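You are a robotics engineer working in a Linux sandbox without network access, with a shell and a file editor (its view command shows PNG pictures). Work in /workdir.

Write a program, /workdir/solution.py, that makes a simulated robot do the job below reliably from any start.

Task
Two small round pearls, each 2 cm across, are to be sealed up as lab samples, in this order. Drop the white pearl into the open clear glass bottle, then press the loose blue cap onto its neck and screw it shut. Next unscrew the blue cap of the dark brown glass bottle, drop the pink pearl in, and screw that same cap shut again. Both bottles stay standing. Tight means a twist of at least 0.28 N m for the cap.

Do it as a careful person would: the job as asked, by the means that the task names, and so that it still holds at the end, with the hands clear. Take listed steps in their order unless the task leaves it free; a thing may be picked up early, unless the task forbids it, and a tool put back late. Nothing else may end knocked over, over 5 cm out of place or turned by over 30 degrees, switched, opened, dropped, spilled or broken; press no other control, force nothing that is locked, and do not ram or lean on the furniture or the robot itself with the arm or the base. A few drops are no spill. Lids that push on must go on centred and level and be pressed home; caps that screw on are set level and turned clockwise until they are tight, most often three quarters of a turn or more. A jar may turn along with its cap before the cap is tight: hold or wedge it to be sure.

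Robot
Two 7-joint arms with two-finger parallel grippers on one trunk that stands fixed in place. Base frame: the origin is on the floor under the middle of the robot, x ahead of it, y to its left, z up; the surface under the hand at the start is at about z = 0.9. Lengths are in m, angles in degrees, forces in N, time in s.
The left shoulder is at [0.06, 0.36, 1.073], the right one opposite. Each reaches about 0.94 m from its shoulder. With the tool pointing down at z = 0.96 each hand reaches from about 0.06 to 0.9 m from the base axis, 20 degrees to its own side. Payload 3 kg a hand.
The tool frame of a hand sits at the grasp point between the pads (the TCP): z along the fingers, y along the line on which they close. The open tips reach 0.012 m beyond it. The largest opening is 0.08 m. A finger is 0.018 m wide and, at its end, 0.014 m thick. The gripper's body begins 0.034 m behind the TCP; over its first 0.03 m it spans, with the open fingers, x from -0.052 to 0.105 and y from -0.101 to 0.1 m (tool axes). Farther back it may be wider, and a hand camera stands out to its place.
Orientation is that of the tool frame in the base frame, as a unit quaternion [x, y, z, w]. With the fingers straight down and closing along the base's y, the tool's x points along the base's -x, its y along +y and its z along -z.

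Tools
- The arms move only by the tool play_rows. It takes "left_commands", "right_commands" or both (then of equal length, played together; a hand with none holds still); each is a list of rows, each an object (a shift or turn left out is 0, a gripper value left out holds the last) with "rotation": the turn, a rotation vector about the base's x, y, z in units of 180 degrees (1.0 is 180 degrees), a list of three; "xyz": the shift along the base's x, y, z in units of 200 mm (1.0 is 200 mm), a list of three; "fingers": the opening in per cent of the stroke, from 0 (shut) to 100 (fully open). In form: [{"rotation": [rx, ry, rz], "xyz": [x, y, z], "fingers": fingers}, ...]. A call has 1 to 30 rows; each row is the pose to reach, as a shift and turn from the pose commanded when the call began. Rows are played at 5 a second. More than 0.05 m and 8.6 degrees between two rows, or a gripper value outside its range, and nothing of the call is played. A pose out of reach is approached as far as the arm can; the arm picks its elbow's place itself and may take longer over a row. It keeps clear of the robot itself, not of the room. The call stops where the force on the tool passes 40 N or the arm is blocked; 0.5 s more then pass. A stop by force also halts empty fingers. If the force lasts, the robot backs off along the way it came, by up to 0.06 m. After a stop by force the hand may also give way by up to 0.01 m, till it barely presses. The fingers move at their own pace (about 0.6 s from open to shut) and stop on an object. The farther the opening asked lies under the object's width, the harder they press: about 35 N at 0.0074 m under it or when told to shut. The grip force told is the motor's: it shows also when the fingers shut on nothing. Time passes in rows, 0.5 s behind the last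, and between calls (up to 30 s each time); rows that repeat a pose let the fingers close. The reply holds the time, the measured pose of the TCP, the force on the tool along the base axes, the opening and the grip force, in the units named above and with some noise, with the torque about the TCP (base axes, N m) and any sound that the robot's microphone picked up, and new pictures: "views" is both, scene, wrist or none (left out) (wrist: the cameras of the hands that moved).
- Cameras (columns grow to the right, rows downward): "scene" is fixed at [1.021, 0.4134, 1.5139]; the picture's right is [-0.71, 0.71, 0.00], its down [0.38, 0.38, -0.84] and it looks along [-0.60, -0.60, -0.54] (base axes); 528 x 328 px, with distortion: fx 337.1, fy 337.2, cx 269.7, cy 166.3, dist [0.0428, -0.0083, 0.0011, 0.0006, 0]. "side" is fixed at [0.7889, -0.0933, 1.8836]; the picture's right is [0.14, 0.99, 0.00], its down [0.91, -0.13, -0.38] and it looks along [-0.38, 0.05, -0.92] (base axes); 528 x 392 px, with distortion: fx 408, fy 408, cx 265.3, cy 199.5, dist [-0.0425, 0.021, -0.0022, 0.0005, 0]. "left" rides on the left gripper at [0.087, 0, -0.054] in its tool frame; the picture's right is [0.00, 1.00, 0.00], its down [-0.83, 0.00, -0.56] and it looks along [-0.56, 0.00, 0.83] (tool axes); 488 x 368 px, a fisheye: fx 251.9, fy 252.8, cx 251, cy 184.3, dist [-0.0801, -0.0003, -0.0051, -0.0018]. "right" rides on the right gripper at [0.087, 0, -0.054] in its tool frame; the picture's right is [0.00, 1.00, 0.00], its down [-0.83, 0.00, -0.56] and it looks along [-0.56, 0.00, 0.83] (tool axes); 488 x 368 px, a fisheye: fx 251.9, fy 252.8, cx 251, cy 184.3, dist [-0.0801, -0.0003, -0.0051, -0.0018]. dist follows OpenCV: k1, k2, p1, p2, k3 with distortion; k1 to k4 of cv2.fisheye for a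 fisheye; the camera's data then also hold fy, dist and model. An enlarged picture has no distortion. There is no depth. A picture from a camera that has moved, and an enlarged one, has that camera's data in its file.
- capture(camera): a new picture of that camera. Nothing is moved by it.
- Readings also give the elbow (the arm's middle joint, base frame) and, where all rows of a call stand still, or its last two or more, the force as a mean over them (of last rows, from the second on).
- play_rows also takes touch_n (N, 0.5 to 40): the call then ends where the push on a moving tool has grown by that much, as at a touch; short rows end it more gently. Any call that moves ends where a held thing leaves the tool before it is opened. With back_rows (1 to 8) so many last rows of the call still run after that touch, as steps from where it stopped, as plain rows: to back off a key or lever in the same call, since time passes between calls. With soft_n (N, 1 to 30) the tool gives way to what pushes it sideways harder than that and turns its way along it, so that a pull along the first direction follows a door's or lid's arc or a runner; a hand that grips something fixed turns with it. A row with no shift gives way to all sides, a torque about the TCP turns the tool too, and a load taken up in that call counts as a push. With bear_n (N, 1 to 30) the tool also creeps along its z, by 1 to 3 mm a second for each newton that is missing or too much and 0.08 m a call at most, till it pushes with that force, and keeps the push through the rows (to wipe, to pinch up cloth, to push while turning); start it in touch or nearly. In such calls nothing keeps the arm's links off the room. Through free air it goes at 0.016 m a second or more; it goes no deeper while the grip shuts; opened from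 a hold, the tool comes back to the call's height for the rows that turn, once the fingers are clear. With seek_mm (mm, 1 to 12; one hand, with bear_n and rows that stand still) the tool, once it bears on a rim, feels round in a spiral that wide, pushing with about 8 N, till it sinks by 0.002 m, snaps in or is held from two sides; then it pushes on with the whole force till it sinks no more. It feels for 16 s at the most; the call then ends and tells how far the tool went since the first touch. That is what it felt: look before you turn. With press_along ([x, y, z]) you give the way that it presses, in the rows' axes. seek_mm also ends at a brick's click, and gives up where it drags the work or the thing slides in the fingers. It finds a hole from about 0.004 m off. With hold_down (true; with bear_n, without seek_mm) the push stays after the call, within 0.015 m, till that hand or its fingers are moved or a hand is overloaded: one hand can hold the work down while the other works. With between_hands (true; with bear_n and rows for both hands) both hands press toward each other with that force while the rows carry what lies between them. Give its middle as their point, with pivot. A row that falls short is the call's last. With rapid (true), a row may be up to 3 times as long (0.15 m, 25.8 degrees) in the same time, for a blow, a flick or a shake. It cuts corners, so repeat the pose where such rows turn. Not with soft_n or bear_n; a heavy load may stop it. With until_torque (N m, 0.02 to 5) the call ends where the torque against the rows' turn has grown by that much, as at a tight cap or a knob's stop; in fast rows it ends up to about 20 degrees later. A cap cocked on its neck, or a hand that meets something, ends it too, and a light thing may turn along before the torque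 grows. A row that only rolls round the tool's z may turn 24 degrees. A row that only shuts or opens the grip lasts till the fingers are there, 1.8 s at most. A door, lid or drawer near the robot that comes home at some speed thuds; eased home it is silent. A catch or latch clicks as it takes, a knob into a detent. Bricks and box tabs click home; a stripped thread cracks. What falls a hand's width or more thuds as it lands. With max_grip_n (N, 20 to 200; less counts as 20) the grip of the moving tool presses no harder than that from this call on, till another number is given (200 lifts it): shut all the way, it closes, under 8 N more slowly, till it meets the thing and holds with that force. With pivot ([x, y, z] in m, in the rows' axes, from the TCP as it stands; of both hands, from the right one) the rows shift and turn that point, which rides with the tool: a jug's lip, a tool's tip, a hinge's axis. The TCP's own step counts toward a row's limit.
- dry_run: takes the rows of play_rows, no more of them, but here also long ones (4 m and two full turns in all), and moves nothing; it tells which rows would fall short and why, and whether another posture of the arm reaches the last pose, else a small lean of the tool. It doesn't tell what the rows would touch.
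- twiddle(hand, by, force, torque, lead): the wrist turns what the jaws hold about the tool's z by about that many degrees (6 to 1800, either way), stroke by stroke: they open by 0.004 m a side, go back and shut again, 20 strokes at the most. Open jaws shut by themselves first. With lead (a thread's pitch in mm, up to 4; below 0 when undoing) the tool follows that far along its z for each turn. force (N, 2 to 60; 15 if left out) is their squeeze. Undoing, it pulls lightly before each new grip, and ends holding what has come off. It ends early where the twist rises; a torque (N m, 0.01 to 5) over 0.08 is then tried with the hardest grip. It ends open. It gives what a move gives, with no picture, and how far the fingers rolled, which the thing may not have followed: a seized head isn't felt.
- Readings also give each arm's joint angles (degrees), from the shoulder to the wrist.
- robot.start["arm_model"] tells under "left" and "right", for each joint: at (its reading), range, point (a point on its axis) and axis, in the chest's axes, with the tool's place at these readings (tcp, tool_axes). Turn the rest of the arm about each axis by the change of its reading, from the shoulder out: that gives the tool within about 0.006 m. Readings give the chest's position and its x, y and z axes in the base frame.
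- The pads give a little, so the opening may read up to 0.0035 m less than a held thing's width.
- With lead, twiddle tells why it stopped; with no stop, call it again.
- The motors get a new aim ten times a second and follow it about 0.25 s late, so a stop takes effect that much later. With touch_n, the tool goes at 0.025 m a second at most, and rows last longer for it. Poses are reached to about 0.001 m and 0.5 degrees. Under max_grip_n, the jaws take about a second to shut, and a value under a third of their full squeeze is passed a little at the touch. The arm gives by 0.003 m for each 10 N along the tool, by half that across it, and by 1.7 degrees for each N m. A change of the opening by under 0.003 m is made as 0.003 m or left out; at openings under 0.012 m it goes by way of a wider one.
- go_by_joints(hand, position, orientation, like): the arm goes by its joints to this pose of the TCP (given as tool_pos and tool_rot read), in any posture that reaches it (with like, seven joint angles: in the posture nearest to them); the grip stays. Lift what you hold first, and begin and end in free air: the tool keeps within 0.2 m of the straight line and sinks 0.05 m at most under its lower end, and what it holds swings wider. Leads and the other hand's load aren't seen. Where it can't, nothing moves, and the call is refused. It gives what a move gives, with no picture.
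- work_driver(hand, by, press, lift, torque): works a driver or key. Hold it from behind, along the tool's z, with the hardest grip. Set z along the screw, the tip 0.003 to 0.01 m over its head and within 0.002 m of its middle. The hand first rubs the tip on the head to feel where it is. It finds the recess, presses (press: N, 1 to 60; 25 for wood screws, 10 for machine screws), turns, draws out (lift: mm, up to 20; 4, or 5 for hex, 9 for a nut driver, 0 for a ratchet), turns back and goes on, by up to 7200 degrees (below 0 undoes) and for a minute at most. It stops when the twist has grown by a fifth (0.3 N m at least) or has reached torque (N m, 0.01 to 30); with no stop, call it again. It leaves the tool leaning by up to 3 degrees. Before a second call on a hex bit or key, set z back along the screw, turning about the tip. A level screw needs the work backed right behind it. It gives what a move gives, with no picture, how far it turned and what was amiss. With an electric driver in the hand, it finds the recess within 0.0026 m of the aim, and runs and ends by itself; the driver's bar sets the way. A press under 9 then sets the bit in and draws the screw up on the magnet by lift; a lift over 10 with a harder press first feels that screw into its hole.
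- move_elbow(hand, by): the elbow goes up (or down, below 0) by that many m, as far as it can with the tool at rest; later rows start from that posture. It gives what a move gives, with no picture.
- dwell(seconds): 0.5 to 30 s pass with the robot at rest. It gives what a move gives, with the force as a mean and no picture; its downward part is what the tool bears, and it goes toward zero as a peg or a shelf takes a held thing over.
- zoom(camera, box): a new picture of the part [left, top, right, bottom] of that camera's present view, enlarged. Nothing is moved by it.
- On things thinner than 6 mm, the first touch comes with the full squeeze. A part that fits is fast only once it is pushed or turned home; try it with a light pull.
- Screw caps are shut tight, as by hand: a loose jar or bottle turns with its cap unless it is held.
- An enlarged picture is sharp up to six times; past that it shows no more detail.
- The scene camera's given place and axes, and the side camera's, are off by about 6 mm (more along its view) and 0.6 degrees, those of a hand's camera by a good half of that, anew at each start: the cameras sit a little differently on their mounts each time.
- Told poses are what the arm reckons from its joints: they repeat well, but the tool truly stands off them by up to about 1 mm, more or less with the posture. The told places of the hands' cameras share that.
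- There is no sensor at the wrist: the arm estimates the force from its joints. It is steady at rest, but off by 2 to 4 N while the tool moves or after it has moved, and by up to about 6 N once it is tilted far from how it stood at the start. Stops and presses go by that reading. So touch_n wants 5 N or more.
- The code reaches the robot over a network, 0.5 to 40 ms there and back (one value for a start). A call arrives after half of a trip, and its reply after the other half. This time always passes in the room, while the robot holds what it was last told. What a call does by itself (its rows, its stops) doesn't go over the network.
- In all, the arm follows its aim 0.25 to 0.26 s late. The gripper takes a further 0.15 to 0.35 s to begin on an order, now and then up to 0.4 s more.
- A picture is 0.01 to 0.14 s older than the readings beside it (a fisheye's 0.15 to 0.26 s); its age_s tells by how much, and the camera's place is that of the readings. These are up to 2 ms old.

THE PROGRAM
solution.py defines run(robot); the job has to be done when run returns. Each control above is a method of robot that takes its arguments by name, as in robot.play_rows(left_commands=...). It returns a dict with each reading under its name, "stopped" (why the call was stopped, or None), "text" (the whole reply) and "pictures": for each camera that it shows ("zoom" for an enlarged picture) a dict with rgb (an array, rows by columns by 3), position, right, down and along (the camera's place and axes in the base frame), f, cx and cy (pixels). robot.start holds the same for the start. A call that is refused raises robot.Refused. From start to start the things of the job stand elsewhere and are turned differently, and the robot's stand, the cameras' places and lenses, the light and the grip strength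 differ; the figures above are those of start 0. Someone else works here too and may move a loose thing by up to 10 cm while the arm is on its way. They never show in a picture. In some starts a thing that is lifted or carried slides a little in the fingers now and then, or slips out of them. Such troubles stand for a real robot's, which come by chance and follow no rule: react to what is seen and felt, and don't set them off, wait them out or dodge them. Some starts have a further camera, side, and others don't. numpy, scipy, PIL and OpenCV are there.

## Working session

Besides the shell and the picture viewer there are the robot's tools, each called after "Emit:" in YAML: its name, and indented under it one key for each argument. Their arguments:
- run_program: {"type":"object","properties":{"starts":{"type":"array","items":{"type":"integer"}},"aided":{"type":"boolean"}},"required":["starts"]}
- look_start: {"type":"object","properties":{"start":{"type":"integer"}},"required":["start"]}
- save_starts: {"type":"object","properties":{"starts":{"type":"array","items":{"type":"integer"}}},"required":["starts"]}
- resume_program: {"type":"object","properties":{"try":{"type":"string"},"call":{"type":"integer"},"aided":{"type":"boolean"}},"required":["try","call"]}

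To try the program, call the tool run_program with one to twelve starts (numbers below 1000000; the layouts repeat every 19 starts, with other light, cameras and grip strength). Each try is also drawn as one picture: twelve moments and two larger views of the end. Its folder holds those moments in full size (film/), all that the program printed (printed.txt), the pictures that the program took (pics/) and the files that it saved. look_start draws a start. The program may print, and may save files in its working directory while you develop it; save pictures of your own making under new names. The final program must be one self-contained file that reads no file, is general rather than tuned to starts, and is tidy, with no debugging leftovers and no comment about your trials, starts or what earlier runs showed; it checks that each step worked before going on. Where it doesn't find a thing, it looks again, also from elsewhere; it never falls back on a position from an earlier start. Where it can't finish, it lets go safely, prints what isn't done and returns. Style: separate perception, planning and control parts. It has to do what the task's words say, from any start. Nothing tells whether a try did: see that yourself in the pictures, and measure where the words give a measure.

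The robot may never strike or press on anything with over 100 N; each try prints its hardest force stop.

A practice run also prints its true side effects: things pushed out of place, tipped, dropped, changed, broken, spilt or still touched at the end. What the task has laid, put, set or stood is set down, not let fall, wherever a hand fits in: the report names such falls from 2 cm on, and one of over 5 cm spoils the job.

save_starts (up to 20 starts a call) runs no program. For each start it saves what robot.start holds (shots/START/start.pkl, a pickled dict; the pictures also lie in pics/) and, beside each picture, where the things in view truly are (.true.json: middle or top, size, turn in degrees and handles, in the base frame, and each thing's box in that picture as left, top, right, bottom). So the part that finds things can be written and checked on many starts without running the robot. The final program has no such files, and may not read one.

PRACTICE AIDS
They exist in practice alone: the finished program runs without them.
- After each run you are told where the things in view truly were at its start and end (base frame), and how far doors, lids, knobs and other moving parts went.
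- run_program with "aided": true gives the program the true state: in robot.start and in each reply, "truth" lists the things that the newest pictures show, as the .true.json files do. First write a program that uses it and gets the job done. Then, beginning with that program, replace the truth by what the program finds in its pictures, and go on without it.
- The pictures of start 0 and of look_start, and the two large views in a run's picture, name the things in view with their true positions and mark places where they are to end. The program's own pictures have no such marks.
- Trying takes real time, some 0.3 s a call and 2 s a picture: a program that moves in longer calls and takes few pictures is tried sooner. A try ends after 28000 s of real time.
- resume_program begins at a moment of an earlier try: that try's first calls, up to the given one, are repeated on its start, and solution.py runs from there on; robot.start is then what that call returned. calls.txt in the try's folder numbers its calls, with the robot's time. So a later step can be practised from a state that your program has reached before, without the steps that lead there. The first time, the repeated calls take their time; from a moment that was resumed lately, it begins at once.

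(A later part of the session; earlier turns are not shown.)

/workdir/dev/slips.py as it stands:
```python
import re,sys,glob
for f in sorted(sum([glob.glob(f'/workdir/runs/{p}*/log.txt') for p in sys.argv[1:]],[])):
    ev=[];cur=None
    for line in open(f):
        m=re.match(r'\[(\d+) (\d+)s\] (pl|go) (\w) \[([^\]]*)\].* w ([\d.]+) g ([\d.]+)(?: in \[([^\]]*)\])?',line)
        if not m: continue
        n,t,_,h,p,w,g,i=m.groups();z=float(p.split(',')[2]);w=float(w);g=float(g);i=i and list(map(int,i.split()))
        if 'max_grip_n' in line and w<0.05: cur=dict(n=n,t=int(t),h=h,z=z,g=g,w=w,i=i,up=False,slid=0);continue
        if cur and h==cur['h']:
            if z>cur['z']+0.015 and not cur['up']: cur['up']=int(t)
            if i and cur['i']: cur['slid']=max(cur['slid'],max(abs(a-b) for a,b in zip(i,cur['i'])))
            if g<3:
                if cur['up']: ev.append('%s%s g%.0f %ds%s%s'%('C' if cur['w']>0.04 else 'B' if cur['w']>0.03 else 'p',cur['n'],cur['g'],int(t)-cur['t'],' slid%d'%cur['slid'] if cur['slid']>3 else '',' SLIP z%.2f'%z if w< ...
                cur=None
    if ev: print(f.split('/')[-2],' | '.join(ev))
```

```bash
cd /workdir; n=$(grep 'PRINT Trying' runs/036_start80/log.txt | head -1 | awk -F'[][ ]' '{print $2}'); awk -F'[][ ]' -v a=$((n-14)) -v b=$((n+4)) '$2>=a && $2<=b' runs/036_start80/log.txt | cut -c1-200; python3 dev/slips.py 036
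```

```text
[272 350s] pl l [0.6205, 0.3441, 1.0408] yaw -119.7 F [-1.3, 0.4, -1.7] Tz -0.07 -0.05 w 0.046 g 19.2 in [-1  0  8] t0 y100      
[272 350s] >> regrip left
[273 351s] pl l [0.6211, 0.3434, 1.0409] yaw -119.7 F [-1.1, -0.2, -2.2] Tz -0.09 -0.12 w 0.06 g 0.1      
[274 353s] pl l [0.6199, 0.3438, 1.0397] yaw 169.6 F [-0.5, -0.5, -1.8] Tz -0.05 -0.14 w 0.06 g 0.0      
[275 355s] pl l [0.62, 0.3437, 1.0397] yaw 170.0 F [-0.2, -0.8, -1.9] Tz 0.01 -0.12 w 0.0468 g 20.2 in [0 0 7] t0 y100   {'max_grip_n': 20}   
[275 355s] << regrip idle 0.05 [('cap', [0.62, 0.344, 1.033], 100.0, 0), ('lab', [0.62, 0.343, 0.968], 110.0, 0)]
[276 358s] pl l [0.6199, 0.3439, 1.0405] yaw -120.1 F [1.6, -0.9, -1.4] Tz 0.07 -0.1 w 0.0468 g 19.8 in [0 0 7] t0 y170      
[276 358s] >> regrip left
[277 360s] pl l [0.6199, 0.3439, 1.0405] yaw -120.1 F [1.3, -0.3, -1.6] Tz 0.1 -0.14 w 0.0598 g 0.0      
[278 362s] pl l [0.6203, 0.3445, 1.0401] yaw 169.9 F [-0.6, 0.1, -1.1] Tz 0.13 -0.13 w 0.0598 g 0.0      
[279 364s] pl l [0.6202, 0.3439, 1.0397] yaw 169.9 F [-0.6, 0.0, -1.0] Tz 0.0 -0.18 w 0.0465 g 20.1 in [0 0 7] t0 y170   {'max_grip_n': 20}   
[279 364s] << regrip idle 0.13 [('cap', [0.62, 0.344, 1.033], 170.0, 0), ('lab', [0.62, 0.343, 0.968], 110.0, 0)]
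[280 367s] pl l [0.6202, 0.3444, 1.0399] yaw -119.8 F [-0.4, -0.6, -2.3] Tz -0.06 -0.19 w 0.0465 g 19.6 in [0 0 7] t0 y-120      
[280 367s] >> regrip left
[281 368s] pl l [0.6202, 0.3444, 1.0398] yaw -119.8 F [-0.3, -0.2, -2.3] Tz -0.07 -0.2 w 0.0595 g 0.1      
[282 370s] pl l [0.6206, 0.3445, 1.0409] yaw 169.7 F [-1.2, 0.1, -1.7] Tz 0.11 -0.22 w 0.0595 g 0.1      
[283 372s] pl l [0.6206, 0.3443, 1.041] yaw 170.0 F [-0.9, 0.3, -1.6] Tz -0.04 -0.25 w 0.0466 g 19.7 in [-1  0  7] t0 y-119   {'max_grip_n': 20}   
[283 372s] << regrip idle 0.17 [('cap', [0.62, 0.344, 1.034], -119.0, 0), ('lab', [0.62, 0.344, 0.968], 110.0, 0)]
[284 375s] pl l [0.6204, 0.3439, 1.041] yaw -120.2 F [0.8, 0.9, -1.2] Tz -0.08 -0.25 w 0.0466 g 20.1 in [-1  0  7] t0 y-49      
[285 378s] pl l [0.6198, 0.3439, 1.0604] yaw -120.3 F [-0.6, -0.5, -2.5] Tz -0.11 -0.28 w 0.0307 g 0.1   {'touch_n': 9}  STOP stopped in row 10 (left hand): the held thing left the tool; the commanded
[286 379s] pl l [0.6206, 0.3444, 1.0591] yaw -120.3 F [-1.5, 1.0, 3.5] Tz -0.07 -0.26 w 0.0173 g 1.1     STOP stopped in row 1 (left hand): the force on the tool passed its limit at 50 N (the readings
[286 379s] PRINT Trying to unscrew the brown bottle's cap: the left hand was stopped: stopped in row 1 (left hand): the force on the tool passed its limit at 50 N (the readings are from after the stop
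[286 379s] >> let_go
[287 380s] pl l [0.6206, 0.3443, 1.0587] yaw -120.3 F [1.1, -0.4, 0.8] Tz -0.1 -0.22 w 0.0398 g 0.1      
[288 381s] pl l [0.6203, 0.3447, 1.0685] yaw -120.3 F [0.9, 0.4, -0.4] Tz 0.0 -0.26 w 0.04 g 0.1      
[289 382s] pl l [0.6194, 0.3428, 1.117] yaw -120.3 F [-0.5, 0.1, -1.5] Tz -0.13 -0.29 w 0.04 g 0.1      
[290 383s] pl l [0.6194, 0.3428, 1.117] yaw -120.3 F [-0.5, 0.0, -1.5] Tz -0.11 -0.29 w 0.08 g 0.0      
036_start10 p67 g16 12s | C114 g17 15s | C240 g17 54s | p287 g17 12s | C334 g17 15s
036_start107 p68 g17 11s | C174 g17 17s | C297 g17 37s | p338 g18 13s | C385 g16 56s | C448 g17 15s
036_start148 p80 g19 11s | C148 g20 16s | C269 g20 21s | p309 g19 4s | p331 g19 12s | C392 g21 20s
036_start149 p67 g17 12s | C180 g20 14s | C310 g19 18s SLIP z0.97 | p368 g19 11s | C444 g20 1s SLIP z0.98 | C484 g19 1s SLIP z0.98 | C524 g20 2s SLIP z1.04 | C564 g19 1s | C604 g19 14s
036_start154 p71 g19 1s SLIP z0.95 | p95 g19 13s | C143 g17 19s | C273 g17 22s | p314 g18 12s | C396 g18 16s
036_start43 p94 g18 12s | C203 g18 12s | C400 g18 21s | p440 g18 12s | C523 g18 47s | C585 g18 1s SLIP z0.97 | C627 g18 14s
036_start47 p70 g16 11s | C118 g18 13s | C244 g19 49s | p285 g17 11s | C332 g18 14s
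036_start50 p69 g17 11s | C115 g20 19s | C242 g20 26s SLIP z1.03 | p285 g18 12s | C331 g19 16s
036_start52 p81 g18 11s | C195 g21 14s | C319 g21 52s | p361 g18 13s | C407 g21 19s
036_start80 p68 g20 12s | C115 g20 14s | C283 g20 6s SLIP z1.06 | C359 g20 21s | p400 g20 12s | C481 g20 17s
```

```bash
cd /workdir && for s in 43 107; do n=$(grep 'PRINT.*go down' runs/036_start$s/log.txt | head -1 | awk -F'[][ ]' '{print $2}'); echo == $s; awk -F'[][ ]' -v a=$((n-14)) -v b=$((n+1)) '$2>=a && $2<=b' runs/036_start$s/log.txt | cut -c1-260; done; cat /tmp/f1.txt | cut -c1-330 | sed 's/ | [lr]:[a-z ]* az[-0-9]* t[0-9]* c[0-9.]*\( h[0-9]* a[0-9/]*\)\?//g'
```

```text
== 43
[521 618s] see cap exp [ 0.6294 -0.2303] range 0.15 [ 0.6292 -0.2307] dz -0.5 sh 0.99 axis [0. 0. 1.] true [0.63, -0.23, 0.913] tilt 0 ERR [-0.8 -0.7]
[521 618s] << approach cost 1.6 az 30 tilt -0
[522 622s] pl r [0.6293, -0.2306, 0.9199] yaw 29.9 F [-1.4, -0.9, 1.8] Tz -0.54 0.01 w 0.0678 g 0.0   {'touch_n': 10}   
[523 624s] pl r [0.6295, -0.2307, 0.9197] yaw 30.4 F [-1.7, -1.0, 2.1] Tz -0.54 0.01 w 0.047 g 18.0 in [-1  0  7] t0 y150   {'max_grip_n': 20}   
[524 625s] pl r [0.629, -0.2301, 0.9758] yaw 30.4 F [-1.3, 0.8, 1.0] Tz -0.58 -0.2 w 0.047 g 18.0 in [-1  1  7] t0 y150      
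[525 627s] pl r [0.631, -0.2313, 1.1157] yaw 30.4 F [-1.4, 0.1, 2.6] Tz -0.59 -0.14 w 0.047 g 18.1 in [-1  0  7] t0 y150      
[525 627s] >> approach right brown bottle
[526 630s] go r [0.6619, 0.0672, 1.1163] yaw 95.1 F [-1.5, -1.3, 0.0] Tz -0.47 -0.17 w 0.047 g 17.7 in [-1  1  6] t0 y-145 q [34, 39, 3, 55, -2, 86, -59]     
[528 631s] see mouth exp [0.6624 0.0676] range 0.17 [0.6687 0.0593] dz 7.2 sh 0.64  true [0.664, 0.067, 0.974] tilt 10 ERR [ 4.7 -7.7]
[529 632s] pl r [0.6686, 0.0595, 1.0706] yaw 94.9 F [-0.2, 0.8, 0.7] Tz -0.5 -0.15 w 0.047 g 18.0 in [-1  1  7] t0 y-145      
[529 632s] << approach cost 2.7 az 95 tilt -0
[529 632s] >> seat right brown bottle
[531 633s] inhand True [-0.4  0.5  6.8] tilt 0.3 true [-0.5  0.4  6.3] tilt 0
[532 634s] pl r [0.6695, 0.0589, 1.0623] yaw 95.6 F [-2.1, 0.9, 1.1] Tz -0.34 -0.03 w 0.047 g 17.5 in [-1  0  6] t0 y-145      
[533 635s] pl r [0.6695, 0.0589, 1.0612] yaw 95.1 F [-2.1, 0.4, 3.2] Tz -0.3 -0.19 w 0.047 g 17.9 in [-1  0  7] t0 y-145      
[534 638s] pl r [0.6687, 0.0594, 1.058] yaw 95.1 F [-5.4, -1.5, 11.0] Tz -0.27 -0.04 w 0.047 g 17.8 in [-1  1  7] t1 y-145   {'bear_n': 12}   
[535 654s] pl r [0.6662, 0.0563, 1.053] yaw 94.9 F [-5.2, 2.8, 9.6] Tz -0.52 -0.08 w 0.047 g 18.0 in [-1  0  6] t7 y-146   {'bear_n': 12, 'seek_mm': 5}   
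[535 654s] PRINT Trying to screw the brown bottle shut again: the cap does not go down over the neck.
[535 654s] >> let_go
[536 655s] pl r [0.6696, 0.0566, 1.0648] yaw 94.9 F [-0.5, -0.3, -0.9] Tz -0.41 -0.08 w 0.047 g 17.7 in [0 1 6] t8 y-146      
== 107
[386 531s] pl l [0.6293, 0.3108, 0.9749] yaw 30.0 F [1.6, -0.5, 2.1] Tz 0.12 -0.47 w 0.0466 g 16.7 in [1 1 7] t0 y178      
[387 534s] pl l [0.63, 0.3108, 1.116] yaw 30.0 F [2.5, 1.0, 0.9] Tz 0.13 -0.48 w 0.0466 g 16.3 in [2 1 7] t0 y178      
[387 534s] >> approach left brown bottle
[388 536s] go l [0.6093, 0.1437, 1.1162] yaw -64.6 F [1.5, 0.4, 2.1] Tz 0.11 -0.48 w 0.0466 g 16.6 in [1 0 7] t0 y84 q [9, 6, 13, 104, -1, 70, -42]     
[390 537s] see mouth exp [0.6091 0.1439] range 0.16 [0.6099 0.1429] dz -0.1 sh 0.90  true [0.609, 0.143, 0.968] tilt 0 ERR [ 0.9 -0.1]
[391 538s] pl l [0.6089, 0.1426, 1.07] yaw -65.1 F [1.2, 0.2, 1.8] Tz 0.27 -0.5 w 0.0466 g 17.4 in [2 0 7] t0 y83      
[391 538s] << approach cost 2.1 az -65 tilt -0
[391 538s] >> seat left brown bottle
[393 539s] inhand True [1.5 0.8 6.5] tilt -0.0 true [ 1.5 -0.4  7.2] tilt 0
[394 540s] pl l [0.6102, 0.1413, 1.0619] yaw -65.0 F [2.6, 0.3, 0.7] Tz 0.16 -0.54 w 0.0466 g 17.6 in [2 1 7] t0 y83      
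[395 541s] pl l [0.6099, 0.1416, 1.0607] yaw -65.0 F [1.5, 0.6, 0.1] Tz 0.25 -0.54 w 0.0466 g 16.4 in [2 0 7] t0 y83      
[396 542s] pl l [0.6093, 0.1408, 1.0618] yaw -65.0 F [0.0, -1.5, 0.3] Tz 0.19 -0.52 w 0.0466 g 16.5 in [1 0 7] t0 y83      
[397 542s] pl l [0.61, 0.1417, 1.0617] yaw -65.0 F [0.5, -1.2, -1.7] Tz 0.19 -0.55 w 0.0466 g 17.1 in [2 0 7] t0 y83      
[398 543s] pl l [0.6106, 0.1404, 1.0605] yaw -65.0 F [1.9, -1.0, 1.0] Tz 0.22 -0.53 w 0.0466 g 16.7 in [2 0 6] t0 y83      
[399 546s] pl l [0.6108, 0.1405, 1.0557] yaw -65.0 F [2.4, 0.1, 11.3] Tz 0.3 -0.53 w 0.0466 g 16.6 in [2 0 7] t1 y83   {'bear_n': 12}   
[400 551s] pl l [0.611, 0.139, 1.0478] yaw -65.0 F [0.9, -0.3, 3.3] Tz 0.39 -0.56 w 0.0466 g 17.1 in [2 0 7] t10 y83   {'bear_n': 12, 'seek_mm': 5}  STOP stopped in row 12 (left hand): it sank and bears again, or is held from two sides; the commanded pose is n
[400 551s] PRINT Trying to screw the brown bottle shut again: the cap does not go down over the neck.
[400 551s] >> let_go
[401 552s] pl l [0.6089, 0.1427, 1.07] yaw -65.0 F [1.5, -0.4, 1.1] Tz 0.21 -0.59 w 0.0466 g 16.2 in [3 0 7] t10 y83      
== 100 5 cap->[ 0.68 -0.  ] Both pearls are sealed in their bottles.
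   CARRY brown [0.75 0.04]->[0.75 0.1 ] (0s) | CARRY clear [ 0.6  -0.03]->[ 0.57 -0.05] (0s) | put [0.6 0.1] lean 0 | CARRY brown [0.75 0.1 ]->[0.75 0.04] (0s) t 42
== 101 6 pink->[ 0.6 -0.1] Trying to put back the bottles that had to be moved: the clear bottle is not where it stood.
Trying to put back the bottles that had to be moved: the clear bottle is not where it stood.
Not done: put back the bottles that had to be moved.
   l:clear az105 t85 c8.0 h31 a16/130 | put [ 0.72 -0.2 ] lean 0 | CARRY clear [ 0.53 -0.07]->[0.63 0.07] (0s) t 68
== 102 7 cap->[0.72 0.03] Both pearls are sealed in their bottles.
   CARRY brown [0.72 0.1 ]->[0.72 0.16] (0s) | CARRY clear [ 0.74 -0.05]->[ 0.75 -0.11] (0s) | put [0.66 0.31] lean 0 | CARRY clear [ 0.75 -0.11]->[ 0.74 -0.05] (0s) | CARRY brown [0.72 0.16]->[0
== 110 15 cap->[0.58 0.01] Trying to screw the loose cap onto the clear bottle: neither hand gets at the cap.
Both pearls are sealed in their bottles.
   CARRY brown [0.58 0.19]->[0.6  0.22] (0s) | CARRY brown [0.6  0.22]->[0.57 0.25] (0s) | CARRY clear [0.54 0.06]->[0.66 0.16] (0s) | put [0.66 0.4 ] lean 0 | put [0.6  0.01] lean 0 | CARRY clear [0.66 0.16]->[0.55 0
== 112 17 cap->[0.64 0.22] Both pearls are sealed in their bottles.
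   CARRY brown [0.57 0.21]->[0.57 0.1 ] (0s) | CARRY clear [ 0.58 -0.26]->[ 0.57 -0.14] (0s) | put [ 0.69 -0.02] lean 0 | CARRY clear [ 0.57 -0.14]->[ 0.58 -0.26] (0s) | CARRY brown [0.57 0.1 ]->
== 113 18 white->[0.59 0.04] Both pearls are sealed in their bottles.
   l:brown az-30 t0 c6.3 | CARRY brown [0.64 0.08]->[0.69 0.1 ] (0s) | put [0.63 0.25] lean 0 | CARRY brown [0.69 0.1 ]->[0.64 0.08] (0s) t 65
== 115 1 cap->[0.69 0.03] Both pearls are sealed in their bottles.
   CARRY clear [0.66 0.09]->[0.69 0.16] (0s) | put [0.63 0.31] lean 0 | put [0.63 0.31] lean 0 | CARRY clear [0.69 0.16]->[0.66 0.09] (0s) t 74
== 108 13 cap->[ 0.62 -0.27] Both pearls are sealed in their bottles.
   CARRY clear [ 0.55 -0.3 ]->[ 0.57 -0.38] (0s) | put [0.63 0.16] lean 0 | CARRY clear [ 0.57 -0.38]->[ 0.56 -0.33] (0s) t 39
== 120 6 white->[ 0.65 -0.1 ] Both pearls are sealed in their bottles.
   r:brown az30 t0 c8.0 | CARRY brown [ 0.68 -0.04]->[0.72 0.01] (0s) | put [0.6  0.13] lean 0 | CARRY brown [0.72 0.01]->[ 0.68 -0.04] (0s) t 54
== 121 7 pink->[ 0.69 -0.08] Trying to screw the loose cap onto the clear bottle: there is no room to hold the clear bottle.
Both pearls are sealed in their bottles.
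   put [ 0.69 -0.23] lean 0 | CARRY clear [ 0.74 -0.05]->[ 0.78 -0.14] (0s) | put [ 0.72 -0.29] lean 0 | put [0.66 0.25] lean 0 | CARRY clear [ 0.78 -0.14]->[ 0.74 -0.05] (0
== 122 8 white->[0.59 0.25] Both pearls are sealed in their bottles.
   l:brown az-14 t0 c6.2 | CARRY brown [0.57 0.19]->[0.6  0.13] (0s) | put [ 0.6 -0.2] lean 0 | CARRY brown [0.6  0.13]->[0.57 0.19] (0s) t 57
== 123 9 white->[0.77 0.27] Both pearls are sealed in their bottles.
   l:brown az-14 t0 c6.9 | CARRY brown [0.75 0.22]->[0.75 0.16] (0s) | put [0.69 0.31] lean 0 | CARRY brown [0.75 0.16]->[0.75 0.22] (0s) t 82
== 124 10 cap->[0.57 0.19] Both pearls are sealed in their bottles.
   r:white az135 t15 c5.8 | CARRY brown [0.57 0.27]->[0.57 0.31] (0s) | put [0.75 0.28] lean 0 | CARRY brown [0.57 0.31]->[0.57 0.27] (0s) t 118
== 125 11 pink->[ 0.74 -0.03] Both pearls are sealed in their bottles.
   l:clear az-175 t85 c8.4 h33 a16/36 | put [ 0.57 -0.02] lean 0 | CARRY clear [ 0.71 -0.07]->[ 0.69 -0.14] (0s) | CARRY clear [ 0.69 -0.14]->[ 0.71 -0.07] (0s) t 57
== 126 12 cap->[0.68 0.14] Both pearls are sealed in their bottles.
   CARRY brown [0.61 0.14]->[0.57 0.22] (0s) | put [0.75 0.16] lean 0 | CARRY brown [0.57 0.22]->[0.61 0.14] (0s) t 92
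== 127 13 white->[ 0.6  -0.33] Both pearls are sealed in their bottles.
   r:clear az14 t0 c6.4 | CARRY clear [ 0.55 -0.3 ]->[ 0.6 -0.2] (0s) | put [ 0.72 -0.11] lean 0 | CARRY clear [ 0.6 -0.2]->[ 0.55 -0.3 ] (0s) t 47
```

```bash
cd /workdir && echo "seats: $(cat runs/02[67]*/log.txt runs/03*/log.txt | grep -c '>> seat')"; grep -H "seek_mm" runs/0[123]*/log.txt | cut -c6-190 | sed 's/log.txt//; s/yaw.*w 0/w 0/'; echo; n=$(grep '>> hold brown' runs/036_start43/log.txt | sed -n 2p | awk -F'[][ ]' '{print $2}'); awk -F'[][ ]' -v a=$((n-1)) -v b=519 '$2>=a && $2<=b' runs/036_start43/log.txt | cut -c1-190
```

```text
seats: 56
014_start3/:[230 241s] pl r [0.6082, -0.3704, 1.0385] w 0.0468 g 42.4 q [-2, 2, 1, 121, 1, 57, -150]  {'bear_n': 12, 'seek_mm': 5}  STOP
014_start3/:[303 343s] pl r [0.6071, -0.3714, 1.0379] w 0.0464 g 42.6 q [-44, 3, 44, 120, -2, 58, -150]  {'bear_n': 12, 'seek_mm': 5}  
014_start3/:[377 454s] pl r [0.6062, -0.3711, 1.0396] w 0.0464 g 42.7 q [-35, 2, 34, 122, 0, 57, -151]  {'bear_n': 12, 'seek_mm': 5}  
014_start3/:[446 556s] pl r [0.6047, -0.3716, 1.0391] w 0.0468 g 42.7 q [-61, 3, 59, 122, 1, 57, -148]  {'bear_n': 12, 'seek_mm': 5}  
014_start3/:[598 772s] pl r [0.6009, -0.3653, 1.0388] w 0.0468 g 42.7 q [-59, 0, 57, 124, 4, 54, -149]  {'bear_n': 12, 'seek_mm': 5}  ST
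015_start1/:[197 290s] pl r [0.6273, -0.0161, 1.0534] w 0.047 g 33.9 q [-5, 28, 44, 91, -20, 70, -150]  {'bear_n': 12, 'seek_mm': 5} 
015_start1/:[255 390s] pl r [0.6298, -0.0172, 1.0533] w 0.0454 g 34.2 q [2, 26, 35, 91, -15, 69, -150]  {'bear_n': 12, 'seek_mm': 5} 
015_start1/:[316 497s] pl r [0.6295, -0.0175, 1.0536] w 0.047 g 34.3 q [28, 22, 4, 92, -1, 67, -148]  {'bear_n': 12, 'seek_mm': 5}   
015_start1/:[375 600s] pl r [0.6297, -0.0197, 1.0531] w 0.0454 g 33.9 q [2, 25, 35, 91, -15, 69, -150]  {'bear_n': 12, 'seek_mm': 5} 
015_start1/:[436 703s] pl r [0.629, -0.0188, 1.0534] w 0.0454 g 33.7 q [27, 21, 4, 92, -1, 67, -148]  {'bear_n': 12, 'seek_mm': 5}   
026_start40/:[464 588s] pl r [0.6074, -0.0088, 1.0381] w 0.0469 g 20.1 in [-1  0  5] t0 y4   {'bear_n': 12, 'seek_mm': 5}  STOP stopp
026_start43/:[191 204s] pl r [0.6004, -0.0259, 1.038] w 0.047 g 18.1 in [-1  0  4] t1 y-160   {'bear_n': 12, 'seek_mm': 5}   
026_start44/:[382 530s] pl r [0.6829, -0.0461, 1.0377] w 0.0465 g 18.2 in [-2  1  5] t0 y-10   {'bear_n': 12, 'seek_mm': 5}  STOP stopp
026_start49/:[128 154s] pl r [0.7133, -0.0722, 1.0379] w 0.0465 g 20.1 in [0 0 5] t0 y-174   {'bear_n': 12, 'seek_mm': 5}  STOP stopp
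027_start50/:[127 161s] pl r [0.5469, -0.2257, 1.0376] w 0.046 g 19.1 in [0 0 5] t0 y-86   {'bear_n': 12, 'seek_mm': 5}  STOP stopped in
027_start51/:[177 203s] pl r [0.5911, -0.3505, 1.0378] w 0.0472 g 17.9 in [0 0 5] t0 y60   {'bear_n': 12, 'seek_mm': 5}  STOP stopped in
027_start54/:[200 204s] pl r [0.6227, 0.0622, 1.0391] w 0.0469 g 17.4 in [3 0 5] t2 y130   {'bear_n': 12, 'seek_mm': 5}  STOP stopped 
030_start50/:[237 710s] pl l [0.6071, 0.151, 1.0412] w 0.046 g 17.0 in [-3  0  8] t0 y-158   {'bear_n': 12, 'seek_mm': 5}  STOP stopped 
036_start107/:[400 551s] pl l [0.611, 0.139, 1.0478] w 0.0466 g 17.1 in [2 0 7] t10 y83   {'bear_n': 12, 'seek_mm': 5}  STOP stopped in
036_start148/:[411 555s] pl r [0.5764, 0.1913, 1.0402] w 0.0468 g 20.1 in [-1  0  7] t0 y38   {'bear_n': 12, 'seek_mm': 5}  STOP stopped in 
036_start43/:[535 654s] pl r [0.6662, 0.0563, 1.053] w 0.047 g 18.0 in [-1  0  6] t7 y-146   {'bear_n': 12, 'seek_mm': 5}   

[501 588s] see mouth exp [0.662  0.0682] range 0.55 [0.6606 0.069 ] dz -1.1 sh 0.92  true [0.662, 0.068, 0.968] tilt 0 ERR [-1.4  1. ]
[502 588s] see cap exp [ 0.6316 -0.231 ] range 0.55 [ 0.6315 -0.231 ] dz -0.2 sh 1.00 axis [0. 0. 1.]  
[502 588s] >> stand_up cap
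[502 588s] >> hold brown bottle
[502 588s] >> approach left brown bottle
[503 596s] go l [0.5697, 0.2032, 1.223] yaw 41.9 F [1.6, 0.9, -2.2] Tz -0.23 -0.24 w 0.0799 g 0.0 q [1, -4, 0, 108, 46, 88, 25]     
[504 598s] go l [0.6571, 0.1081, 1.1463] yaw 95.1 F [-0.3, -0.8, -4.7] Tz -0.24 -0.17 w 0.0799 g 0.1 q [3, 12, 4, 113, 93, 78, 55]     
[506 599s] see mouth exp [0.6606 0.069 ] range 0.22 [0.6623 0.0677] dz -0.2 sh 0.99  true [0.662, 0.068, 0.968] tilt 0 ERR [ 0.3 -0.3]
[507 601s] pl l [0.6594, 0.1074, 1.0654] yaw 95.2 F [0.3, -2.5, -5.2] Tz -0.39 -0.02 w 0.0799 g 0.1      
[509 602s] see mouth exp [0.6623 0.0677] range 0.15 [0.6624 0.0676] dz -0.0 sh 0.90  true [0.662, 0.068, 0.968] tilt 0 ERR [ 0.4 -0.4]
[509 602s] << approach cost 7.2 az 95 tilt 86
[510 607s] pl l [0.6593, 0.1065, 0.9583] yaw 94.7 F [3.0, -1.8, -3.2] Tz -0.55 -0.06 w 0.0799 g 0.1   {'touch_n': 10}   
[510 607s] >> has_moved brown bottle
[510 607s] >> search brown bottle
[512 607s] see mouth exp [0.6624 0.0676] range 0.64 [0.6645 0.0655] dz 1.2 sh 0.77  true [0.662, 0.068, 0.968] tilt 0 ERR [ 2.5 -2.5]
[513 609s] pl l [0.6623, 0.0713, 0.9578] yaw 95.1 F [1.8, -0.2, -3.3] Tz -0.61 -0.02 w 0.0799 g 0.2   {'touch_n': 10}   
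[514 610s] pl l [0.6621, 0.0712, 0.9573] yaw 95.1 F [1.3, -2.1, -4.9] Tz -0.55 -0.02 w 0.0683 g 29.7   {'max_grip_n': 200}   
[514 610s] >> pick right cap
[514 610s] >> approach right cap
[515 612s] pl r [0.4808, -0.3954, 1.3223] yaw 0.1 F [0.4, 2.1, 2.2] Tz -0.55 -0.02 w 0.0678 g 0.0      
[516 615s] go r [0.6314, -0.2313, 1.1163] yaw 29.9 F [-3.3, 0.2, 0.2] Tz -0.31 -0.09 w 0.0678 g 0.0 q [5, 5, 8, 106, -1, 69, -17]     
[518 616s] see cap exp [ 0.6315 -0.231 ] range 0.28 [ 0.6294 -0.2303] dz 0.3 sh 1.00 axis [0. 0. 1.] true [0.63, -0.23, 0.913] tilt 0 ERR [-0.6 -0.3]
[519 617s] pl r [0.6295, -0.2305, 0.9744] yaw 29.9 F [-3.0, -0.3, 2.9] Tz -0.34 -0.14 w 0.0678 g 0.1      
```

```bash
cd /workdir; ls; wc -l src/*; cat build.sh; ls runs | tail -5
```

```text
__pycache__
build.sh
dev
grid.py
mont.py
old
pics
runs
shots
solution.py
src
start0
view
   68 src/a_head.py
  400 src/b_perception.py
  628 src/c_planning.py
  136 src/d_control.py
  521 src/e_job.py
 1753 total
#!/bin/bash
cd /workdir
if [ "$1" = final ]; then cat src/[a-e]_*.py > solution.py; else cat src/[a-e]_*.py dev/tail.py $2 > solution.py; fi
python3 -m py_compile solution.py && wc -l solution.py
036_start43
036_start47
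036_start50
036_start52
036_start80
```

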